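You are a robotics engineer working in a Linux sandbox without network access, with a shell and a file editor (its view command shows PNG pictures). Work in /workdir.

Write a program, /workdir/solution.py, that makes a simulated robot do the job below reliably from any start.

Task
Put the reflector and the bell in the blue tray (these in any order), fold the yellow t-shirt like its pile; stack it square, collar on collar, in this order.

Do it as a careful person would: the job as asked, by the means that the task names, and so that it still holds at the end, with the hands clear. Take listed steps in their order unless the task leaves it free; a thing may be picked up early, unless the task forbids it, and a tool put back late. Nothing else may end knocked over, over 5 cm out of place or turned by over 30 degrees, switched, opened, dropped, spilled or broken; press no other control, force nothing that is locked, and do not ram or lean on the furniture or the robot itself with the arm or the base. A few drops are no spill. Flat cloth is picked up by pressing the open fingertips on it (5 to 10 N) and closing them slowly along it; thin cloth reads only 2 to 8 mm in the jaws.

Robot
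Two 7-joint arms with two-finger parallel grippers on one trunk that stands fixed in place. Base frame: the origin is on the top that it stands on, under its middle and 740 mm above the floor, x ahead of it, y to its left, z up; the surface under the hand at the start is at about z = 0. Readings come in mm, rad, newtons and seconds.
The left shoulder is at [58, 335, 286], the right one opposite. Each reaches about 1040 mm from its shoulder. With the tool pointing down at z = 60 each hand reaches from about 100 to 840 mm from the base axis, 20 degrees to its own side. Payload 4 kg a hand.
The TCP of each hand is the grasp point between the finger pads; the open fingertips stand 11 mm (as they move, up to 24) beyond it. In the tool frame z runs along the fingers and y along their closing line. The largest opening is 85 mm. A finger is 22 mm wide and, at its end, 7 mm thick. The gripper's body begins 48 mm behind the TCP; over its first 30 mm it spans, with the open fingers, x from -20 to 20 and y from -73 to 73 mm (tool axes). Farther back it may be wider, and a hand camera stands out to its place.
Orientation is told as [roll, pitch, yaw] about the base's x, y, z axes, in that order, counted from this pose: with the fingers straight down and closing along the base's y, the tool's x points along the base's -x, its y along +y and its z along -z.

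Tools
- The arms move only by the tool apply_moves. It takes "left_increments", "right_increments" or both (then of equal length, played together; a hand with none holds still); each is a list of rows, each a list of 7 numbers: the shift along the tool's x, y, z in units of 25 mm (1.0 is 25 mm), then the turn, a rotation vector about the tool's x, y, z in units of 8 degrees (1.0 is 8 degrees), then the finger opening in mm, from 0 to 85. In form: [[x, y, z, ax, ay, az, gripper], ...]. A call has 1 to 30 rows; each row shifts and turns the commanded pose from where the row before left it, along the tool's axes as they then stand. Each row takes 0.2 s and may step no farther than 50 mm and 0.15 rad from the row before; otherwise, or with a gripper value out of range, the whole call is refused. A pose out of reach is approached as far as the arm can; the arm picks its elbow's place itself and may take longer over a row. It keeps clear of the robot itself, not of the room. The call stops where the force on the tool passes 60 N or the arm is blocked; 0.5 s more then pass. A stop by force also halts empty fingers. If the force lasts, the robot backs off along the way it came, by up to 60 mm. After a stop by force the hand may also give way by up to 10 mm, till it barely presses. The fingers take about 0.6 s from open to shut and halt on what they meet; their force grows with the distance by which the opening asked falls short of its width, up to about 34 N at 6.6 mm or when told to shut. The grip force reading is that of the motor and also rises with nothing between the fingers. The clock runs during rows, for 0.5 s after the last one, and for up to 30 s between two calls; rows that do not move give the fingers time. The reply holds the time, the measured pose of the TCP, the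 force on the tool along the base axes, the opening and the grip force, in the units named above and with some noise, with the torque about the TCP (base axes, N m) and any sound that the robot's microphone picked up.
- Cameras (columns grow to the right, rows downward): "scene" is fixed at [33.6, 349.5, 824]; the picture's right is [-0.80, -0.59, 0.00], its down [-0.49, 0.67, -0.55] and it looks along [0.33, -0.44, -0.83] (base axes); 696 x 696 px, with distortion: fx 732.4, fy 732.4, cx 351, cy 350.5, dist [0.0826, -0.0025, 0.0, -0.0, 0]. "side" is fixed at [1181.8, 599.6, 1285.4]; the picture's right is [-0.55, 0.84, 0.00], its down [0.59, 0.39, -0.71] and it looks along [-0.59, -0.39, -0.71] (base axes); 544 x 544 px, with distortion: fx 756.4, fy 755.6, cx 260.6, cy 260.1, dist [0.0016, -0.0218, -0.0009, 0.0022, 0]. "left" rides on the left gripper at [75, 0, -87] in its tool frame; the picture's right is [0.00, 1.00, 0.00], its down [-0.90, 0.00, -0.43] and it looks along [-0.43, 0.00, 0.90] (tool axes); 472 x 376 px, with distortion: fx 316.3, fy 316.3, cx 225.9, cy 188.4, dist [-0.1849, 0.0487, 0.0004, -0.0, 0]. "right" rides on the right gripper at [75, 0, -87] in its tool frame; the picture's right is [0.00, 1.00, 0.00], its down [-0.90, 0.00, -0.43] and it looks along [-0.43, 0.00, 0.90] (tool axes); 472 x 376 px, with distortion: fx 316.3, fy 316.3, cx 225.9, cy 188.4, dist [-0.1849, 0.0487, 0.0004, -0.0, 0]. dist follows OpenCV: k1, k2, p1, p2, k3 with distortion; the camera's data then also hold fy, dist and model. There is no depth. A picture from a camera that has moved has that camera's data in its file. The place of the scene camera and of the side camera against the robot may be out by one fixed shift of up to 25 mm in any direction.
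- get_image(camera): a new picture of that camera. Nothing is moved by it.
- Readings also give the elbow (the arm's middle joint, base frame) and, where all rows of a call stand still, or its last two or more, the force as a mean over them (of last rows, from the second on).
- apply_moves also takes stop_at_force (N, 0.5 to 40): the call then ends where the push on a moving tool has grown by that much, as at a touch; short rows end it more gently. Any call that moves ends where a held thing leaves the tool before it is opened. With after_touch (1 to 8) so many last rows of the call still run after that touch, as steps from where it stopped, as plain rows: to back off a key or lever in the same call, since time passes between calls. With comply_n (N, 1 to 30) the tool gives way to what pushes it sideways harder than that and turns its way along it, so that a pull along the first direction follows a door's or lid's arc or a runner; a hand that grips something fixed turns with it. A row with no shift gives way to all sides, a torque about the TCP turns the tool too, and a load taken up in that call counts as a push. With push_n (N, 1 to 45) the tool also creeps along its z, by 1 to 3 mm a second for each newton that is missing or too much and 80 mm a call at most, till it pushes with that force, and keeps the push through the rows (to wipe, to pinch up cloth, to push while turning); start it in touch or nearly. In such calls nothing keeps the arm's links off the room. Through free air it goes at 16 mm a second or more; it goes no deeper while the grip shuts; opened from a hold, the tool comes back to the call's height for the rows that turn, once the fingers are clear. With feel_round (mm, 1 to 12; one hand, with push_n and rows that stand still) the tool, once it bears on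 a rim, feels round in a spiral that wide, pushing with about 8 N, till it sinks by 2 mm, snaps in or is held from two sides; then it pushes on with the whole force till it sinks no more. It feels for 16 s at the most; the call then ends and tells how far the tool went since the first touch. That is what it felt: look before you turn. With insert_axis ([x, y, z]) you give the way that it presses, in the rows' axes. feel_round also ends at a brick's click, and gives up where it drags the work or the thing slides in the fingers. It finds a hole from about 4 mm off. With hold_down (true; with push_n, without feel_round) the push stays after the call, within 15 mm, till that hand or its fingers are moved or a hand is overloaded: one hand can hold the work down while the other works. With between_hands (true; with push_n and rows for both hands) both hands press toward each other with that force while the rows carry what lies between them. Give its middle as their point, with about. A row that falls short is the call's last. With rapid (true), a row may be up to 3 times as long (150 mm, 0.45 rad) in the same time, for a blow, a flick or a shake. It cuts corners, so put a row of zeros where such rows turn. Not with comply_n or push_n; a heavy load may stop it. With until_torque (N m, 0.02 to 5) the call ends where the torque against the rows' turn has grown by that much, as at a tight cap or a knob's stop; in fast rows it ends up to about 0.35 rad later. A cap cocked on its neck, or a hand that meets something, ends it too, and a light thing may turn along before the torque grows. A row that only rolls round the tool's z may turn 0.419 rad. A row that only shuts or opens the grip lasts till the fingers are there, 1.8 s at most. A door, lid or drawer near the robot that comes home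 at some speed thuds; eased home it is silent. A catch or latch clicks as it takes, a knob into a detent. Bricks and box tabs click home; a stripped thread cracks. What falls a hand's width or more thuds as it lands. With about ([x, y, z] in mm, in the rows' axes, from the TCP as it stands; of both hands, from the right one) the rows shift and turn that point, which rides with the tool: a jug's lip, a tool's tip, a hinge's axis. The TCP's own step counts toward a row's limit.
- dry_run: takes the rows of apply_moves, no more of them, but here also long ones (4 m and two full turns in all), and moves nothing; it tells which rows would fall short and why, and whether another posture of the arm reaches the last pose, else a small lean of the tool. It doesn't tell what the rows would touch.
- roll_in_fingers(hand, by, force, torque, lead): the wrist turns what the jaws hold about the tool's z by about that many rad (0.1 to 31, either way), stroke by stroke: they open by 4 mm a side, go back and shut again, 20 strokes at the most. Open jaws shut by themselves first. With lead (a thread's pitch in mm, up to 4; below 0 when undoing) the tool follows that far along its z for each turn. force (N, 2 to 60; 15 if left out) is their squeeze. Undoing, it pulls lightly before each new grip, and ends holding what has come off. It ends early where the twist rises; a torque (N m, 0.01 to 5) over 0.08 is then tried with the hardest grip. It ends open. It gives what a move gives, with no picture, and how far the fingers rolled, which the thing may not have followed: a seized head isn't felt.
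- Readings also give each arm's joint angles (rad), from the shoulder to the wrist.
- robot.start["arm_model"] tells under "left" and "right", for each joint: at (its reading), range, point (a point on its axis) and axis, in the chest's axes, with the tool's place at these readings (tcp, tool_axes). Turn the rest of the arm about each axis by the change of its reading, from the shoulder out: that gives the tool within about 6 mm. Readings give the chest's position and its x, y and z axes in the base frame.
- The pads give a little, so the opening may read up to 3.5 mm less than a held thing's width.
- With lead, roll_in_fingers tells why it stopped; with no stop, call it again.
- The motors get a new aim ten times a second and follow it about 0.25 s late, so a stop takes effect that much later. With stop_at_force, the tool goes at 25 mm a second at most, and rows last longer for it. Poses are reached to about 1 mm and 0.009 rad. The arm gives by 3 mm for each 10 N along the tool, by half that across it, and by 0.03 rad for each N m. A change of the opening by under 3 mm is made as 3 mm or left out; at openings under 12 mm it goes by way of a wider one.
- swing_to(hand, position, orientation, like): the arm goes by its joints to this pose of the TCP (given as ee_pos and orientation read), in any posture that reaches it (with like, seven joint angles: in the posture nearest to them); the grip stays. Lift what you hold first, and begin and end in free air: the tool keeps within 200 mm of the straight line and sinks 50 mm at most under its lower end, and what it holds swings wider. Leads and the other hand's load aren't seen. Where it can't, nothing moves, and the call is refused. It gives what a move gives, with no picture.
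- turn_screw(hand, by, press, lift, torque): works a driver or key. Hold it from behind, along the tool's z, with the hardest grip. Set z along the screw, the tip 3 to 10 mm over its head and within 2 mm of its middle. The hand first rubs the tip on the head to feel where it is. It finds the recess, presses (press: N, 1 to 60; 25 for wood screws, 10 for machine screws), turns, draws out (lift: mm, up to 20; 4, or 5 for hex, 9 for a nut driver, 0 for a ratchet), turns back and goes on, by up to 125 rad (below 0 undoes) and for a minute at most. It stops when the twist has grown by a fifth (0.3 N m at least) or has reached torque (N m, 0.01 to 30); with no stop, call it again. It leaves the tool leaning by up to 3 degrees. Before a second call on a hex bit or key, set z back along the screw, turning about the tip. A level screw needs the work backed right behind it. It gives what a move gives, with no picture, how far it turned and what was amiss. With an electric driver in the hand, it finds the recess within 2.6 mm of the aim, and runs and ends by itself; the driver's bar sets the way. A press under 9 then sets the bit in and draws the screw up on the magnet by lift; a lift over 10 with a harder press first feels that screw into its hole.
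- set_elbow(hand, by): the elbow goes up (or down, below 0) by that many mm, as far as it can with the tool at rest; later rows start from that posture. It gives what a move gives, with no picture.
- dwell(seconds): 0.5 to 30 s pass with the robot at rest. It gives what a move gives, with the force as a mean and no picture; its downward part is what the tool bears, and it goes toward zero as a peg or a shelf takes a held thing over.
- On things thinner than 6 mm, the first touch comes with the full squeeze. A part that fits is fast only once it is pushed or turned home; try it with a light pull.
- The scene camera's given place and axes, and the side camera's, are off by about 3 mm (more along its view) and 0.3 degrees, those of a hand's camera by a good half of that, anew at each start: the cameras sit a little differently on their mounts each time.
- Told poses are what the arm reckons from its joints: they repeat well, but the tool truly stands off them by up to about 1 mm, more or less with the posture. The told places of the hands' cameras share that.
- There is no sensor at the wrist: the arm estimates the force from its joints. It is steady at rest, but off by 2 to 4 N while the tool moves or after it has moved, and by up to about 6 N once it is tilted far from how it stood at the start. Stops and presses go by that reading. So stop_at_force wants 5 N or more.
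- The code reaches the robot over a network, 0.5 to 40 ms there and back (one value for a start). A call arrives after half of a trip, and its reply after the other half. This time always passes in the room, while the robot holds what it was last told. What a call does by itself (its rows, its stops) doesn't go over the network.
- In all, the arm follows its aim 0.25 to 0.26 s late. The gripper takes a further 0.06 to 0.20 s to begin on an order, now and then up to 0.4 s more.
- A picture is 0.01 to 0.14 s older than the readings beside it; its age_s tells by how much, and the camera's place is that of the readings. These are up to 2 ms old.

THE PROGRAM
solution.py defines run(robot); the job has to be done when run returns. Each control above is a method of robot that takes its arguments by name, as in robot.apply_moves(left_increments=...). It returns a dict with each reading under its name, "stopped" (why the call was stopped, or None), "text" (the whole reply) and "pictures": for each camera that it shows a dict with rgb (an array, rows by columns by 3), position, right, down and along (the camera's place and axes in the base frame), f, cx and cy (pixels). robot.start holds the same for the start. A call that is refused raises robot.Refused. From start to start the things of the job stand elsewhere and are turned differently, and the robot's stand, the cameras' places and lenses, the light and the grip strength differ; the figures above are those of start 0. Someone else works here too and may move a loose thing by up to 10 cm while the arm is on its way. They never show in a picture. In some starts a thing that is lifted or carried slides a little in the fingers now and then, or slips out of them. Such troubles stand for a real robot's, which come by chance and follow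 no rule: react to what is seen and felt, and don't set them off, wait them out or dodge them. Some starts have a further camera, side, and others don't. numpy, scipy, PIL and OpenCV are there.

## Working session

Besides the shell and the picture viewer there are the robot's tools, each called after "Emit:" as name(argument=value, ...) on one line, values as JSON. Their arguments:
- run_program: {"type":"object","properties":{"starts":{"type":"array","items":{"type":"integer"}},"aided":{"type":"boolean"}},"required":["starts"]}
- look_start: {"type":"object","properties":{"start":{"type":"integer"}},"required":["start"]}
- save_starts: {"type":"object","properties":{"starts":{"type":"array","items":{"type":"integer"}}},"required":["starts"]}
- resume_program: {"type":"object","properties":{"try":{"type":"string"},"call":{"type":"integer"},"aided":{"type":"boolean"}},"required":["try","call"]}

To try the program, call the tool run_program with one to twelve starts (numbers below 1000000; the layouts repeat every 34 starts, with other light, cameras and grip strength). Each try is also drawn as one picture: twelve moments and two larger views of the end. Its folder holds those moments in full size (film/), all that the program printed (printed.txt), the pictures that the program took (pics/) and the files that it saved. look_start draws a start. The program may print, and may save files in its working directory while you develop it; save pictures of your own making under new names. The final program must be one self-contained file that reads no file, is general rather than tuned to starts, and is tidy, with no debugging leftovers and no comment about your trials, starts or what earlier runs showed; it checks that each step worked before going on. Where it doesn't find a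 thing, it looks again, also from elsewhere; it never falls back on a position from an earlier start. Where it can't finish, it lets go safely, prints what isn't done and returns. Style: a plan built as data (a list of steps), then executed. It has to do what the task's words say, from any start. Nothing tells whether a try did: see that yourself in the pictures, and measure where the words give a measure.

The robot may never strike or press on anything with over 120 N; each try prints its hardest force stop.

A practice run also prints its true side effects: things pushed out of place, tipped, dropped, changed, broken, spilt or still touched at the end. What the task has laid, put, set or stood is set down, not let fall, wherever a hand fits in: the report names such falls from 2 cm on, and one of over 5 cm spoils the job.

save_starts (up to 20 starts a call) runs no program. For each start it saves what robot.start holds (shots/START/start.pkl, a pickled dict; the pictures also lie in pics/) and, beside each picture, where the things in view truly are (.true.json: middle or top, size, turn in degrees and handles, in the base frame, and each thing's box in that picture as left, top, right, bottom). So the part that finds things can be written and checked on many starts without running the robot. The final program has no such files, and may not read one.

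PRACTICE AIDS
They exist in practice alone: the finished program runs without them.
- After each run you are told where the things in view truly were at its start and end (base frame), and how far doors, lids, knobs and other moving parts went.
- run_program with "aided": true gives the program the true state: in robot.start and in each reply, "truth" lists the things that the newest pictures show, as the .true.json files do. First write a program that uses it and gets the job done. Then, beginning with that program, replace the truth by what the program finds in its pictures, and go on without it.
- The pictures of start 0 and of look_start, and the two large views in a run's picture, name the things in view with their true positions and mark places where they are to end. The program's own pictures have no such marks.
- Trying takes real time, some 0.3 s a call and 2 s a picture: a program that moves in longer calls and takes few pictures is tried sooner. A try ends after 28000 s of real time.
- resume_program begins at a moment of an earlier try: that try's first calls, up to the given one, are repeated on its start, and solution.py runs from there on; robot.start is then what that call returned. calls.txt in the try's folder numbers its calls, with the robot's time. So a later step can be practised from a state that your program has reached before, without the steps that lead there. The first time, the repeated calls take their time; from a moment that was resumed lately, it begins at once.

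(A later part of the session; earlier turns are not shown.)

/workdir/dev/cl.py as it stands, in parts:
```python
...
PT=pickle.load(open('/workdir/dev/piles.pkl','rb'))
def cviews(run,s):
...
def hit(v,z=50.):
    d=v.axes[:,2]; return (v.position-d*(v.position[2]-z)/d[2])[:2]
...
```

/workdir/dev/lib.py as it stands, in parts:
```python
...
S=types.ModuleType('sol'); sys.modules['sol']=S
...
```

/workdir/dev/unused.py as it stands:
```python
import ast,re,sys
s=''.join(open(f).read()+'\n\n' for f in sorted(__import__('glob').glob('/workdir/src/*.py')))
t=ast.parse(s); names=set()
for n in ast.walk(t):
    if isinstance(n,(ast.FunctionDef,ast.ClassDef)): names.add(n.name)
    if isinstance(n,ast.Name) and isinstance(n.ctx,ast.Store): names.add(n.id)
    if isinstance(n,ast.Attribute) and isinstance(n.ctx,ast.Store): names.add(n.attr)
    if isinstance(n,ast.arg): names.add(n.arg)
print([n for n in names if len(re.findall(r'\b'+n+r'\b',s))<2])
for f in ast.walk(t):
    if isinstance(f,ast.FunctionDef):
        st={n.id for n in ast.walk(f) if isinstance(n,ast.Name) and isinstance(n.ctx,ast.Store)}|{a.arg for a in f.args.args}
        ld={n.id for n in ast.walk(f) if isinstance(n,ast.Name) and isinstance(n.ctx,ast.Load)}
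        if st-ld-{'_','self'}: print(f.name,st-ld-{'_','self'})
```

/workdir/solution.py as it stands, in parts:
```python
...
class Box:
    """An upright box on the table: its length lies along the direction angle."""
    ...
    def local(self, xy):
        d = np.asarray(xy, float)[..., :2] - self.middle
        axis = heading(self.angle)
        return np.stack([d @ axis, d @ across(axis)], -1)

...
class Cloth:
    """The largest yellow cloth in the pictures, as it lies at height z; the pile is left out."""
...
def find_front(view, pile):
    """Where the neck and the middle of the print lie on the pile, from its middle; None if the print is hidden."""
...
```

View /workdir/view/m.jpg

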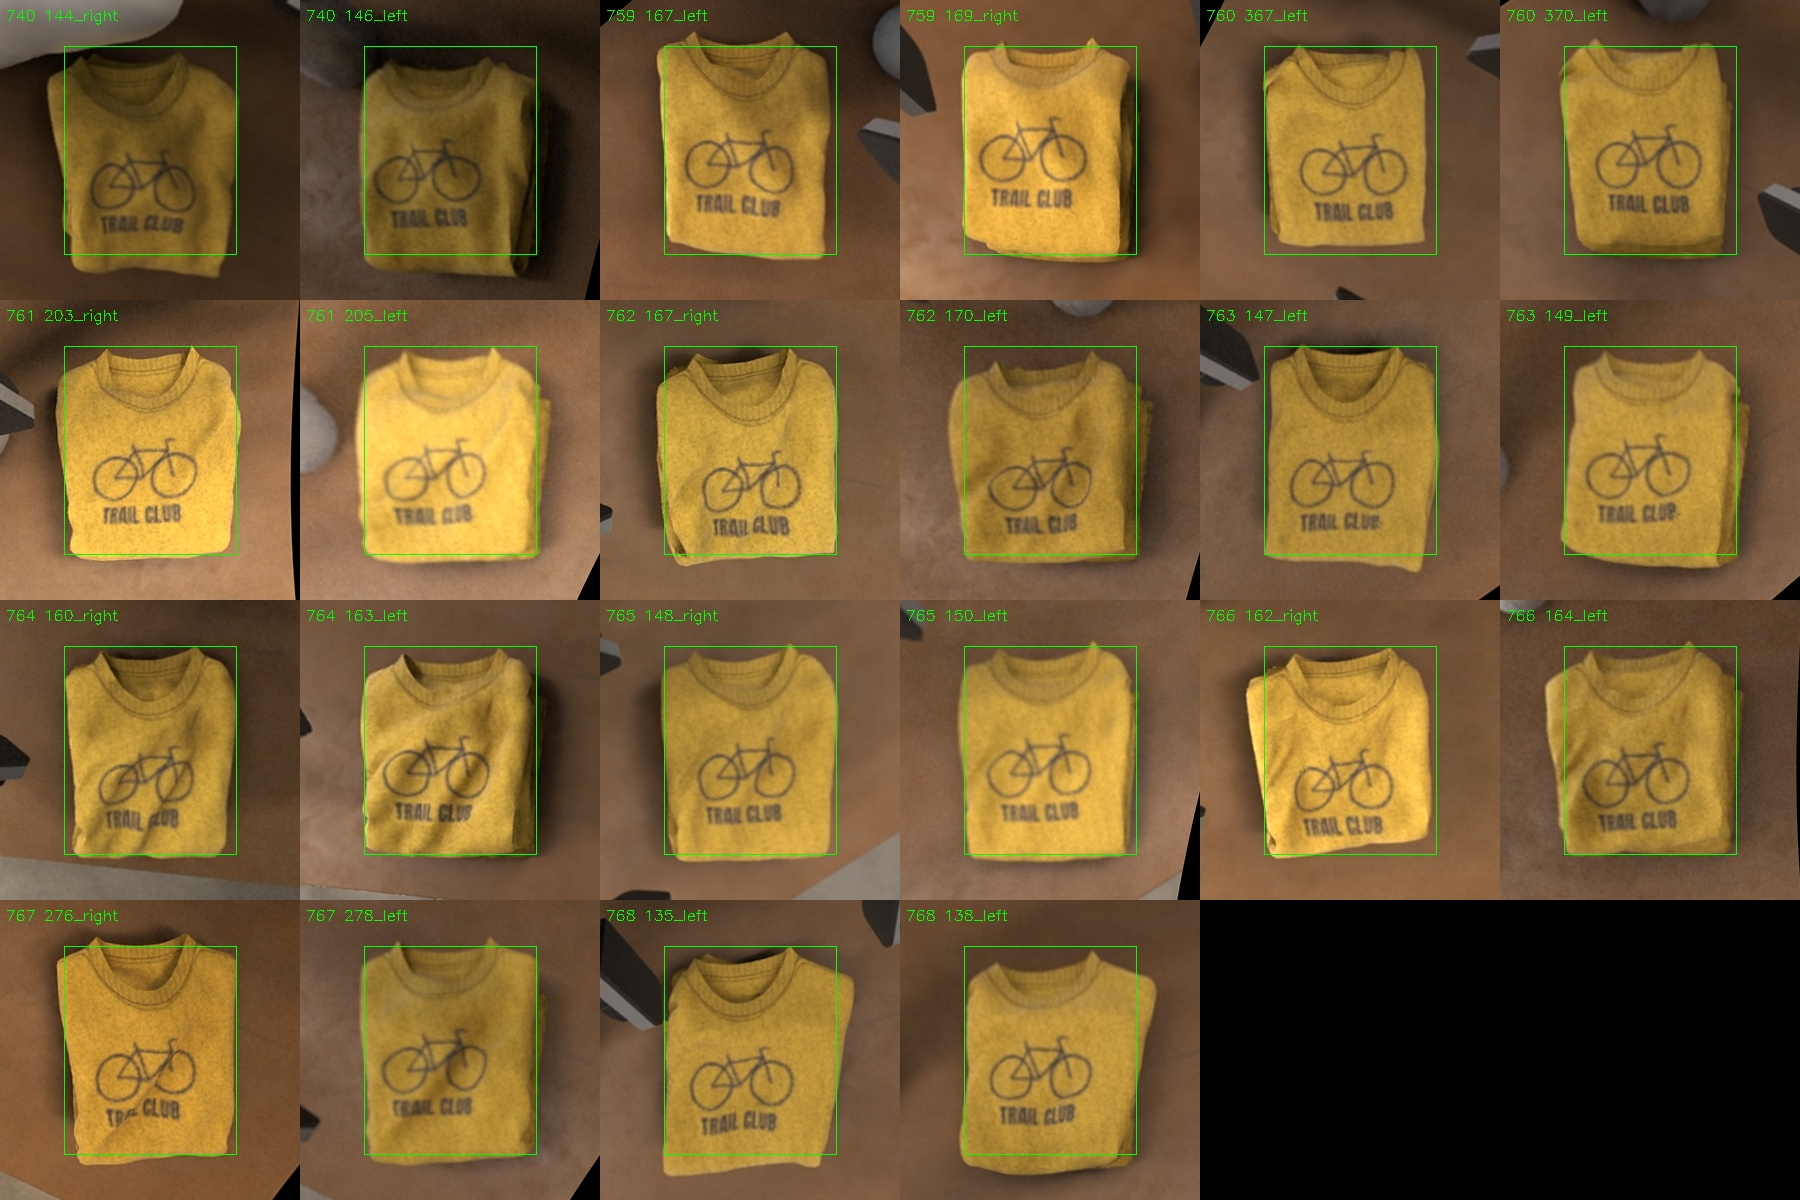

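```bash
cd /workdir/dev; W=450 C=4 OMP_NUM_THREADS=1 timeout 120 python3 cl.py 030 740 764 767 768; cp ../view/m.jpg ../view/end030.jpg; cat cl2.py | head -30; for s in 740 759 760 761 762 763 764 765 766 767 768; do echo $s $(grep -ciE "left the tool|leaves the tool|slip|thud|stopped by" ../runs/030_start$s/calls.txt); done; head -5 ../runs/030_start760/calls.txt
```

```text
740 ['144_right', '146_left'] neck [-3. 11.] juts [-6. 26. 18. 16.]
764 ['160_right', '163_left'] neck [-2.  5.] juts [-1.  4. -1. 10.]
767 ['276_right', '278_left'] neck [9. 9.] juts [13. 14.  9. 10.]
768 ['135_left', '138_left'] neck [-2.  3.] juts [-1. 21.  5. 22.]
# cl2.py RUN starts: all downward views after the first N, raw
from cl import *
run=sys.argv[1]; W=int(os.environ.get('W',225)); ims=[]
for s in sys.argv[2:]:
    V=cviews(run,s)
    for v in V:
        h=hit(v,8.); sh=S.Sheet.around(h,270,540/W); im=np.ascontiguousarray(v.top(sh,8.)[0])
        c=S.Colours(im,np.ones(sh.shape,bool))
        if c.yellow[W//3:2*W//3,W//3:2*W//3].mean()>.25: text(im,f"{s} {v.name}",s=.45,at=(3,12)); ims.append(im)
show(ims,int(os.environ.get('C',8)),W,W)
740 0
759 0
760 0
761 0
762 0
763 0
764 0
765 0
766 0
767 0
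768 0
1 1.3 s apply_moves
2 7.1 s swing_to
3 14.3 s swing_to
4 17.3 s apply_moves
5 17.3 s get_image
```

View /workdir/view/end030.jpg

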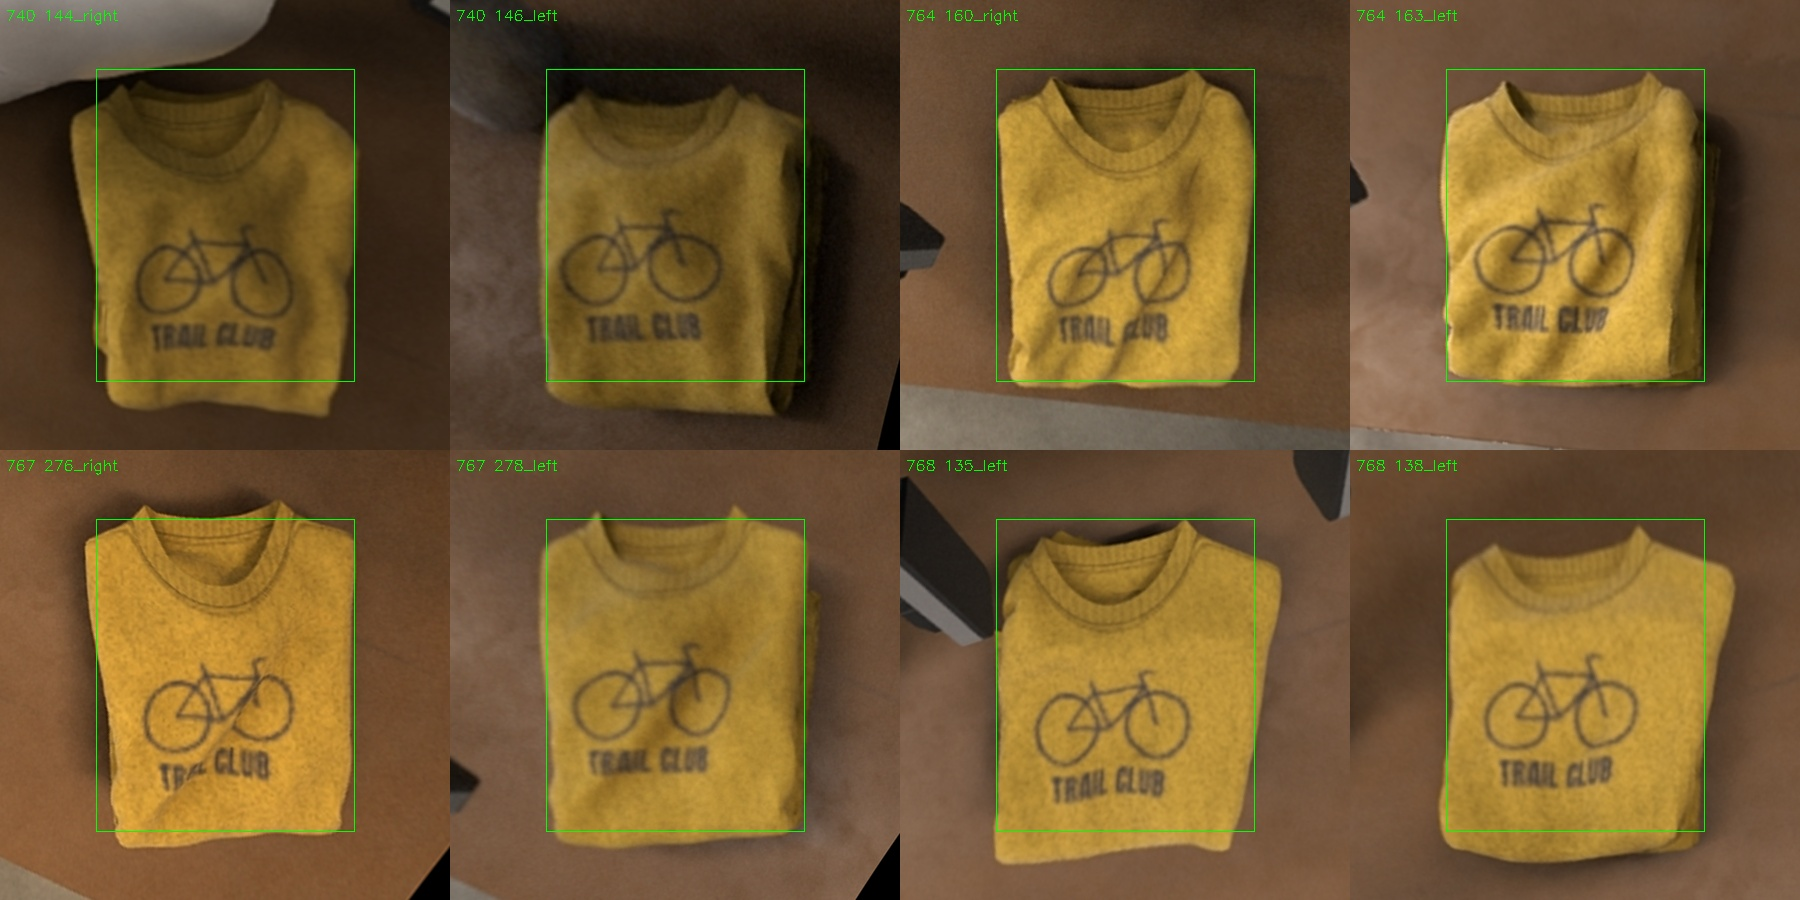

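View /workdir/runs/030_start760/film.png

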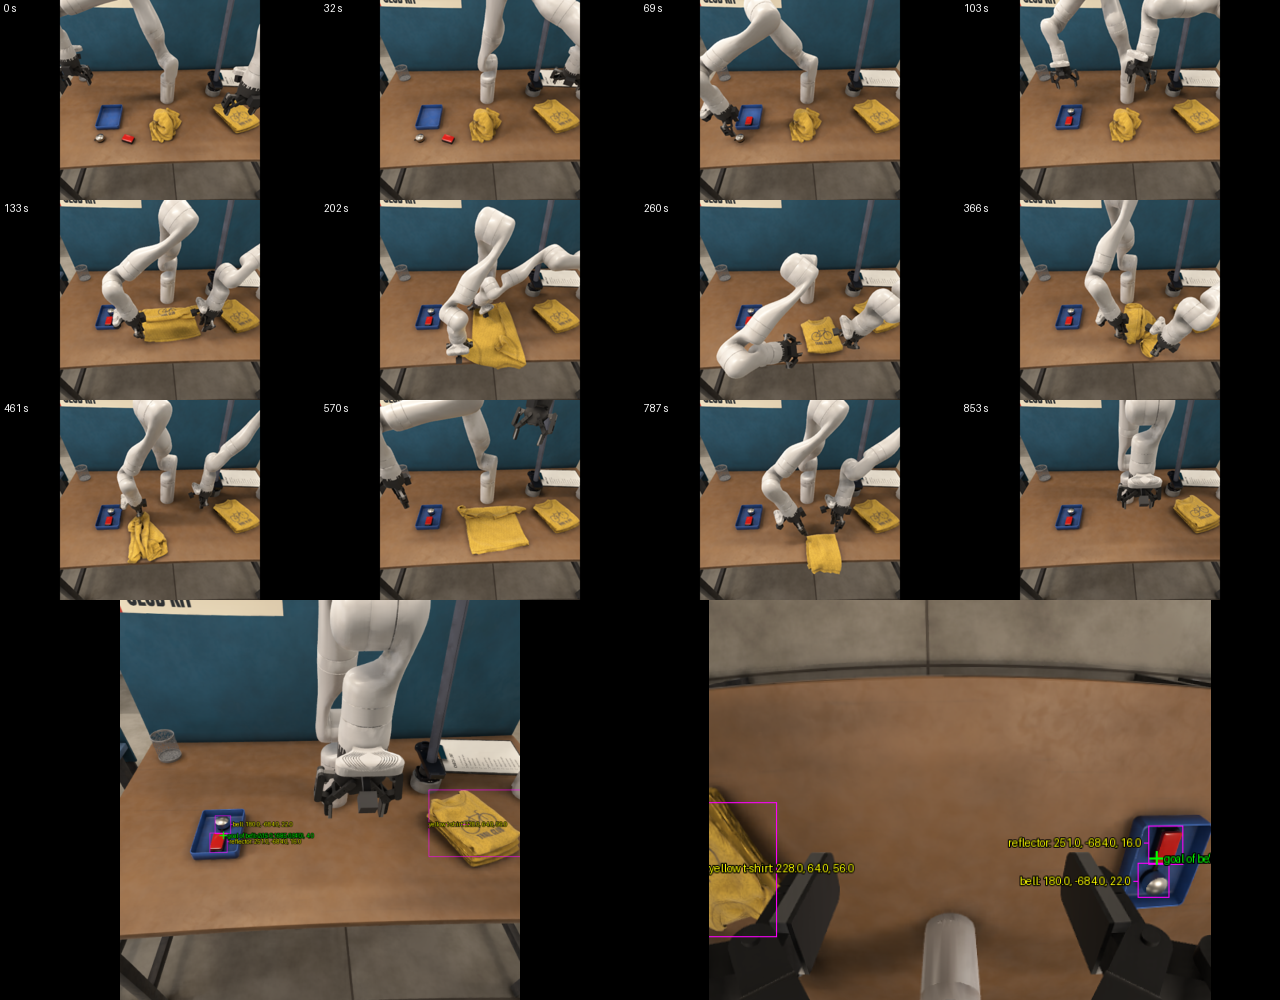

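View /workdir/runs/030_start767/film.png

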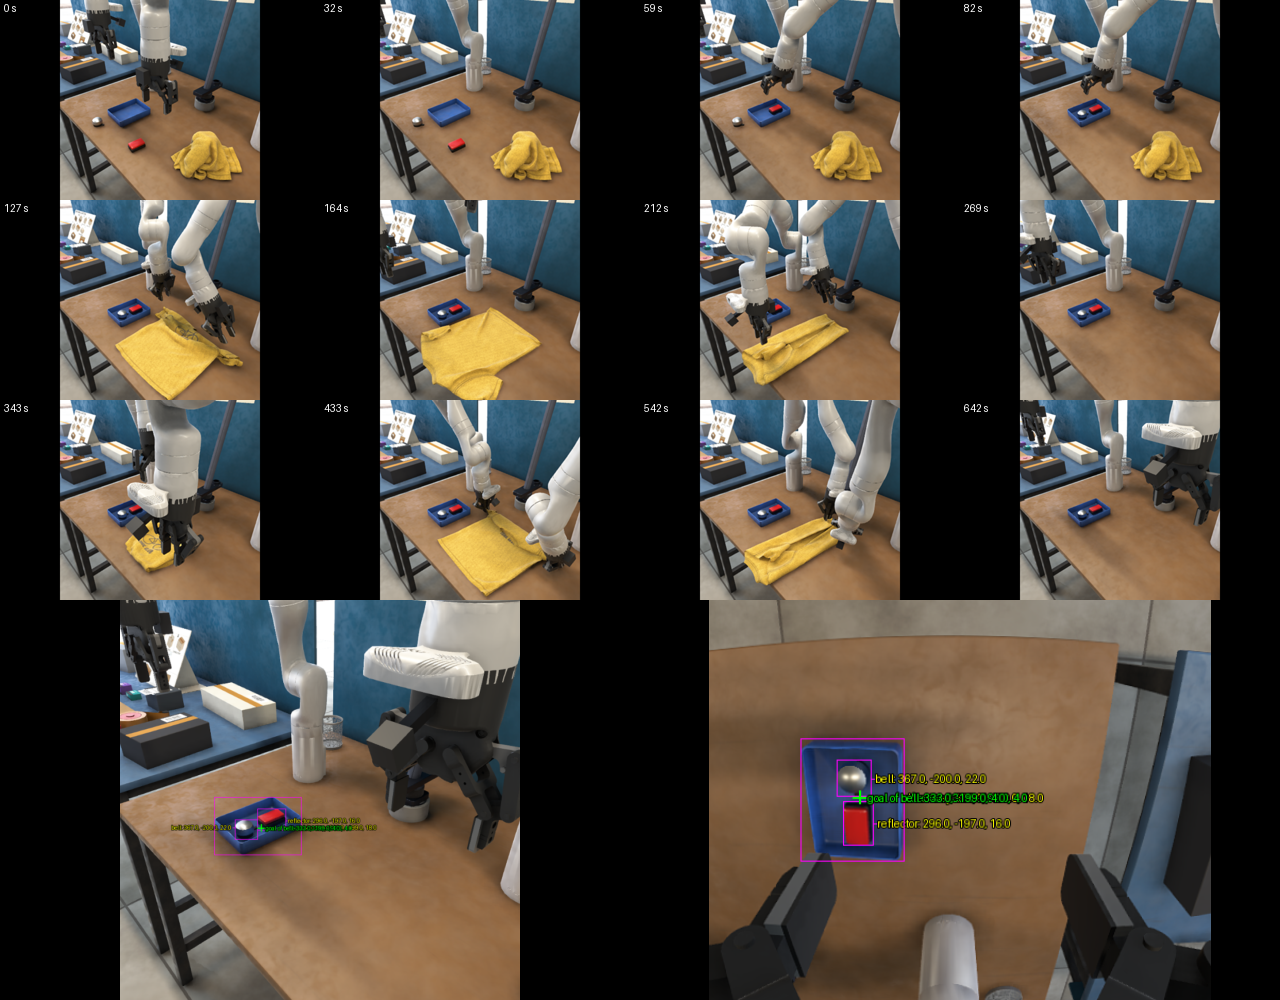

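```bash
cd /workdir/dev; (W=180 C=10 OMP_NUM_THREADS=1 timeout 200 python3 cl2.py 030 760 761 767; cp ../view/m.jpg ../view/long030.jpg); cat > c4.py <<'E'
from cl import *
def measure(vs,p):
    half=np.array([114.5,94.5]); fr=[f for f in (S.find_front(v,p) for v in vs) if f]
    o=[p.local(S.Cloth([v],p.middle,42.).edge) for v in vs]; j=[]
    for ax in (0,1):
        for sg in (1,-1):
            n=np.argmin([abs(sg*p.local(v.position)[ax]-half[ax]) for v in vs]); j.append((sg*o[n][:,ax]).max()-half[ax])
    return (np.mean(fr,0)-[(104,0),(104-146,0)]).round().tolist() if fr else None,np.round(j)
for s in (760,761,767):
    V=cviews('030',s); T=PT[s%34]; p=S.Box(np.array(T['centre'][:2]),np.radians(T['yaw']+90),229.,189.,42.)
    near=[v for v in V if np.linalg.norm(hit(v)-p.middle)<190]
    print(s,[v.name for v in near])
    for a,b in zip(near,near[1:]):
        if int(b.name.split('_')[0])-int(a.name.split('_')[0])<=4: print('  ',a.name,b.name,*measure([a,b],p))
E
OMP_NUM_THREADS=1 timeout 120 python3 c4.py; cd ..; python3 dev/unused.py; cmp solution.py dev/clean_030.py && echo tested-file; grep -nE "open\(|pickle|truth|json" solution.py | head
```

```text
760 ['014_left', '017_right', '329_right', '347_right', '367_left', '370_left']
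   014_left 017_right [[-10.0, 11.0], [-9.0, 11.0]] [-10.   6.  -2.  -9.]
   367_left 370_left [[11.0, 4.0], [9.0, -1.0]] [ 0.  5. -1. -3.]
761 ['007_left', '017_right', '173_right', '193_right', '196_left', '203_right', '205_left']
   193_right 196_left [[-2.0, 21.0], [3.0, 16.0]] [-0.  8. 14. 14.]
   203_right 205_left [[-4.0, 3.0], [4.0, 9.0]] [ 6.  7. 10. 14.]
767 ['007_left', '017_left', '117_left', '138_right', '140_left', '148_right', '150_left', '247_left', '266_right', '269_left', '276_right', '278_left']
   138_right 140_left [[10.0, 22.0], [8.0, 12.0]] [15. 23. 13. 10.]
   148_right 150_left [[7.0, 16.0], [8.0, 5.0]] [16. 21.  5. 10.]
   266_right 269_left [[6.0, 26.0], [9.0, 15.0]] [10. 14. 14. 10.]
   276_right 278_left [[9.0, 9.0], [10.0, 9.0]] [13. 14.  9. 10.]
['run']
tested-file
1188:    def lies_open(self, frame, table):
1741:        elif frame and (cloth.lies_open(frame, scene.table) or not second_go):
```

View /workdir/view/long030.jpg

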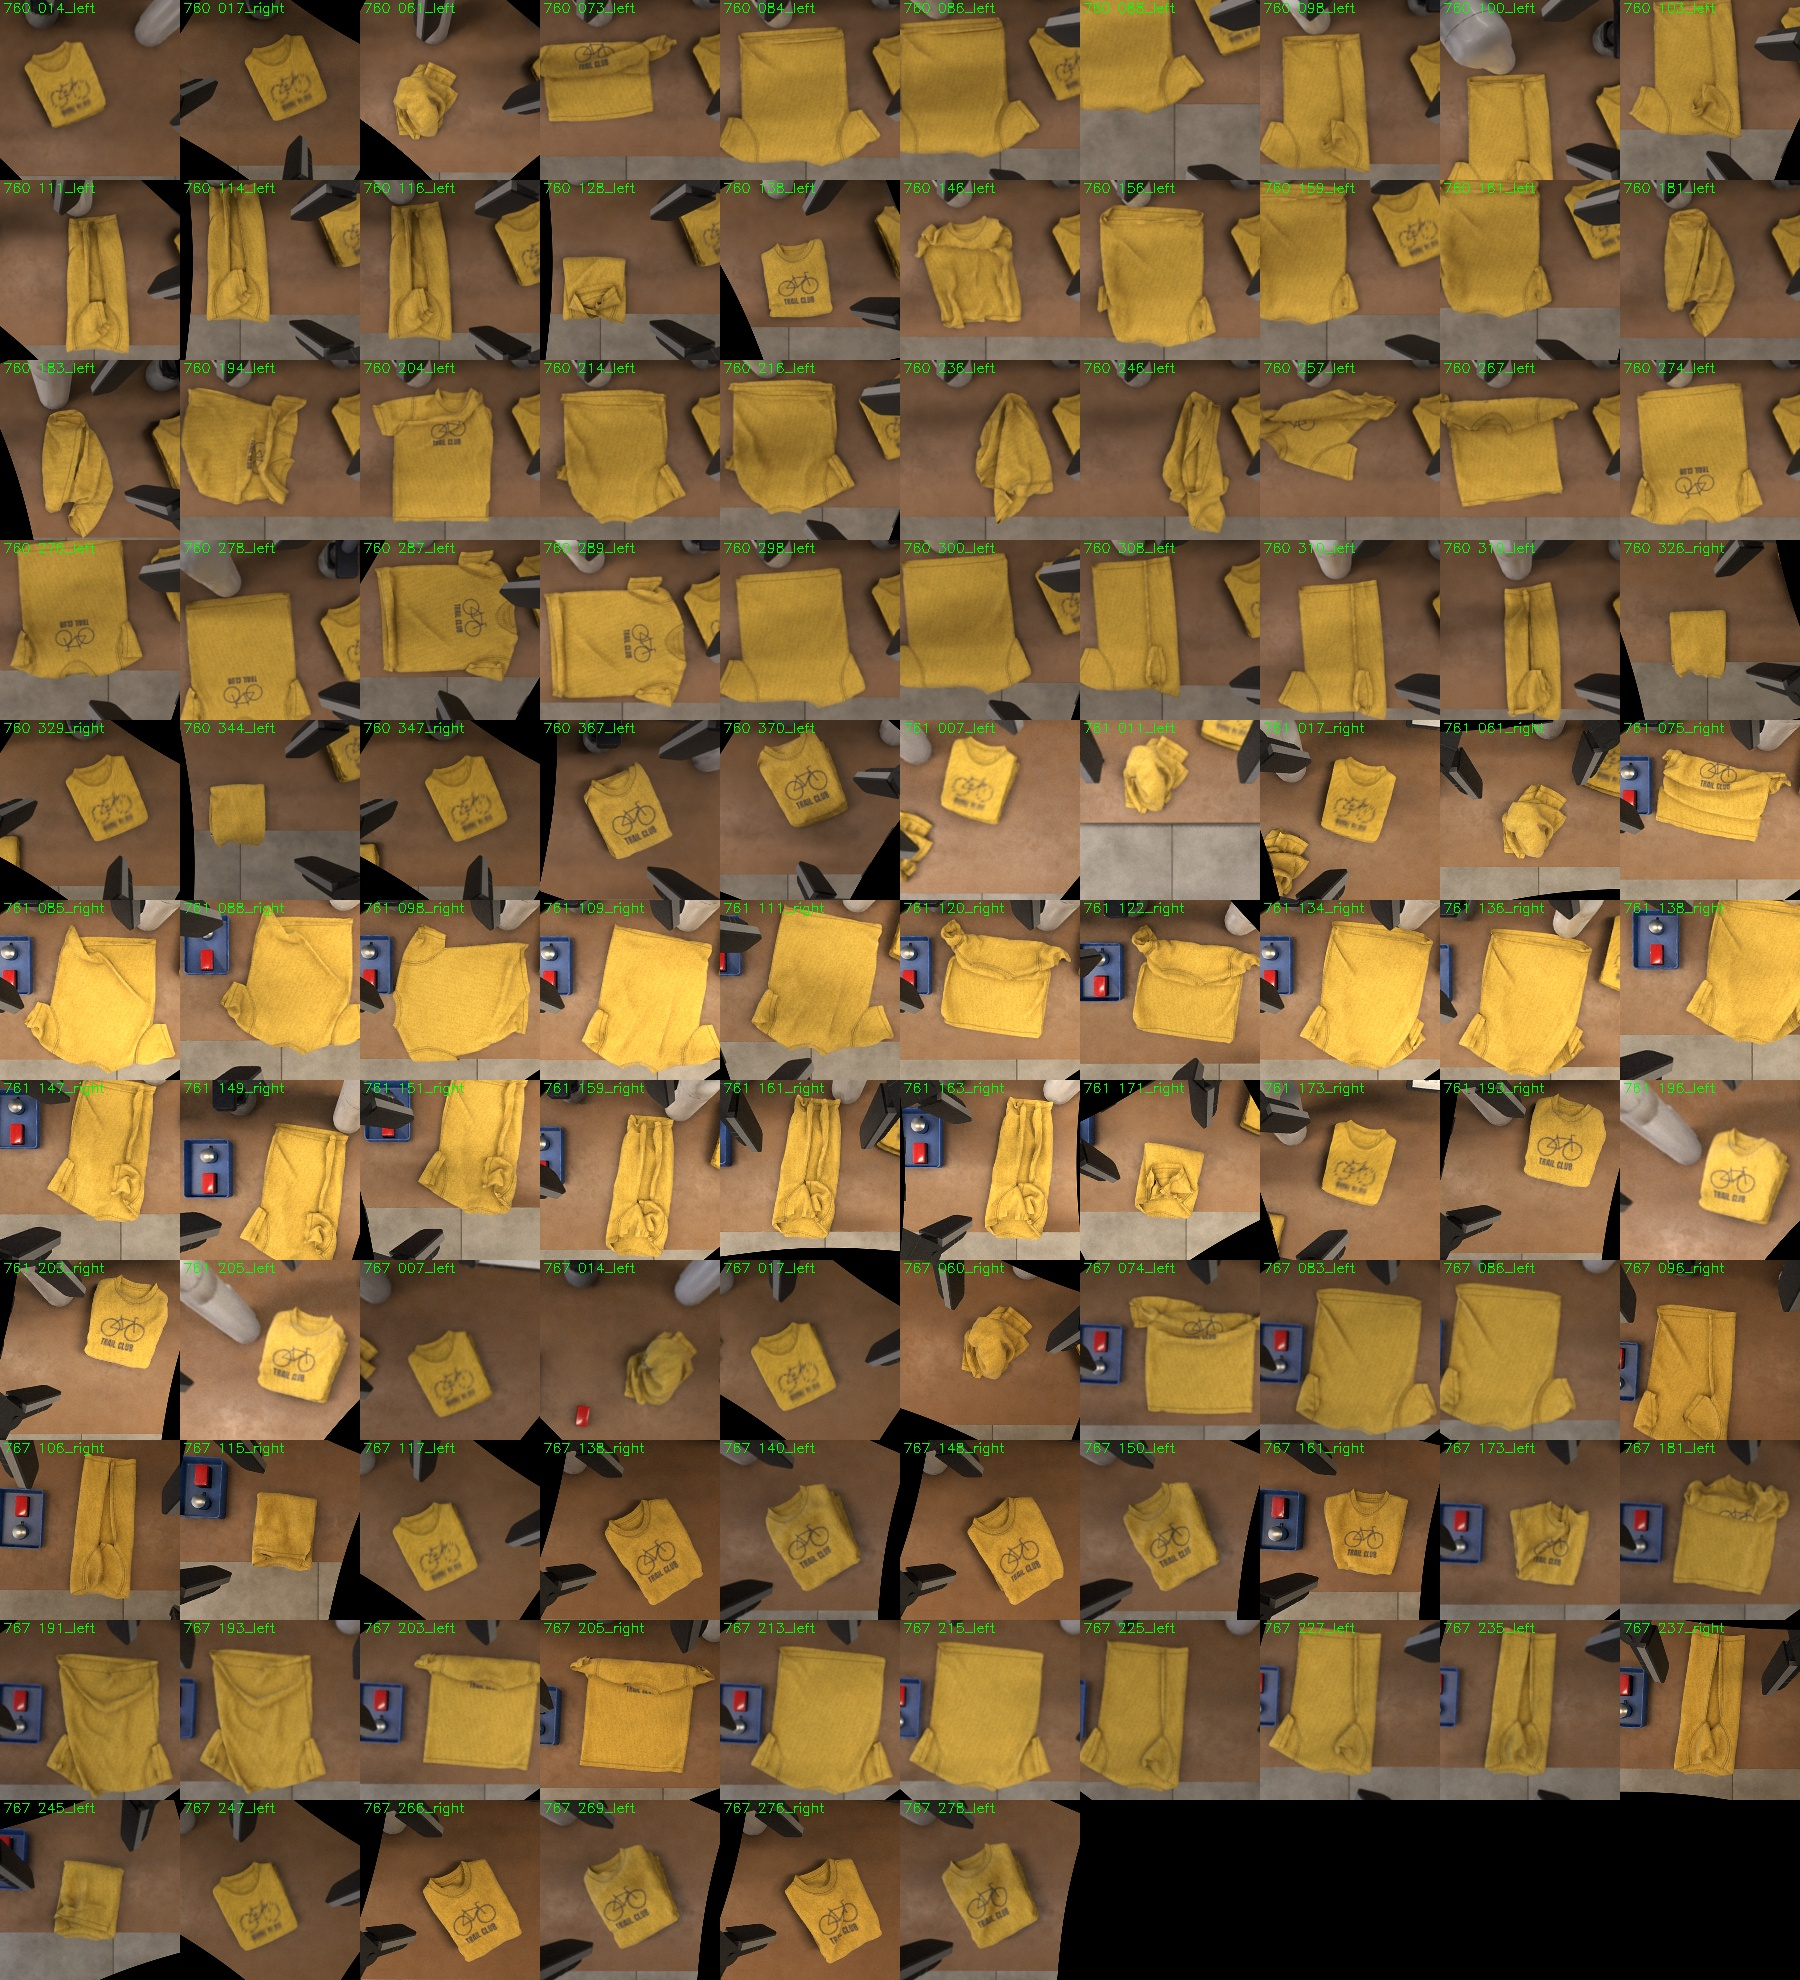

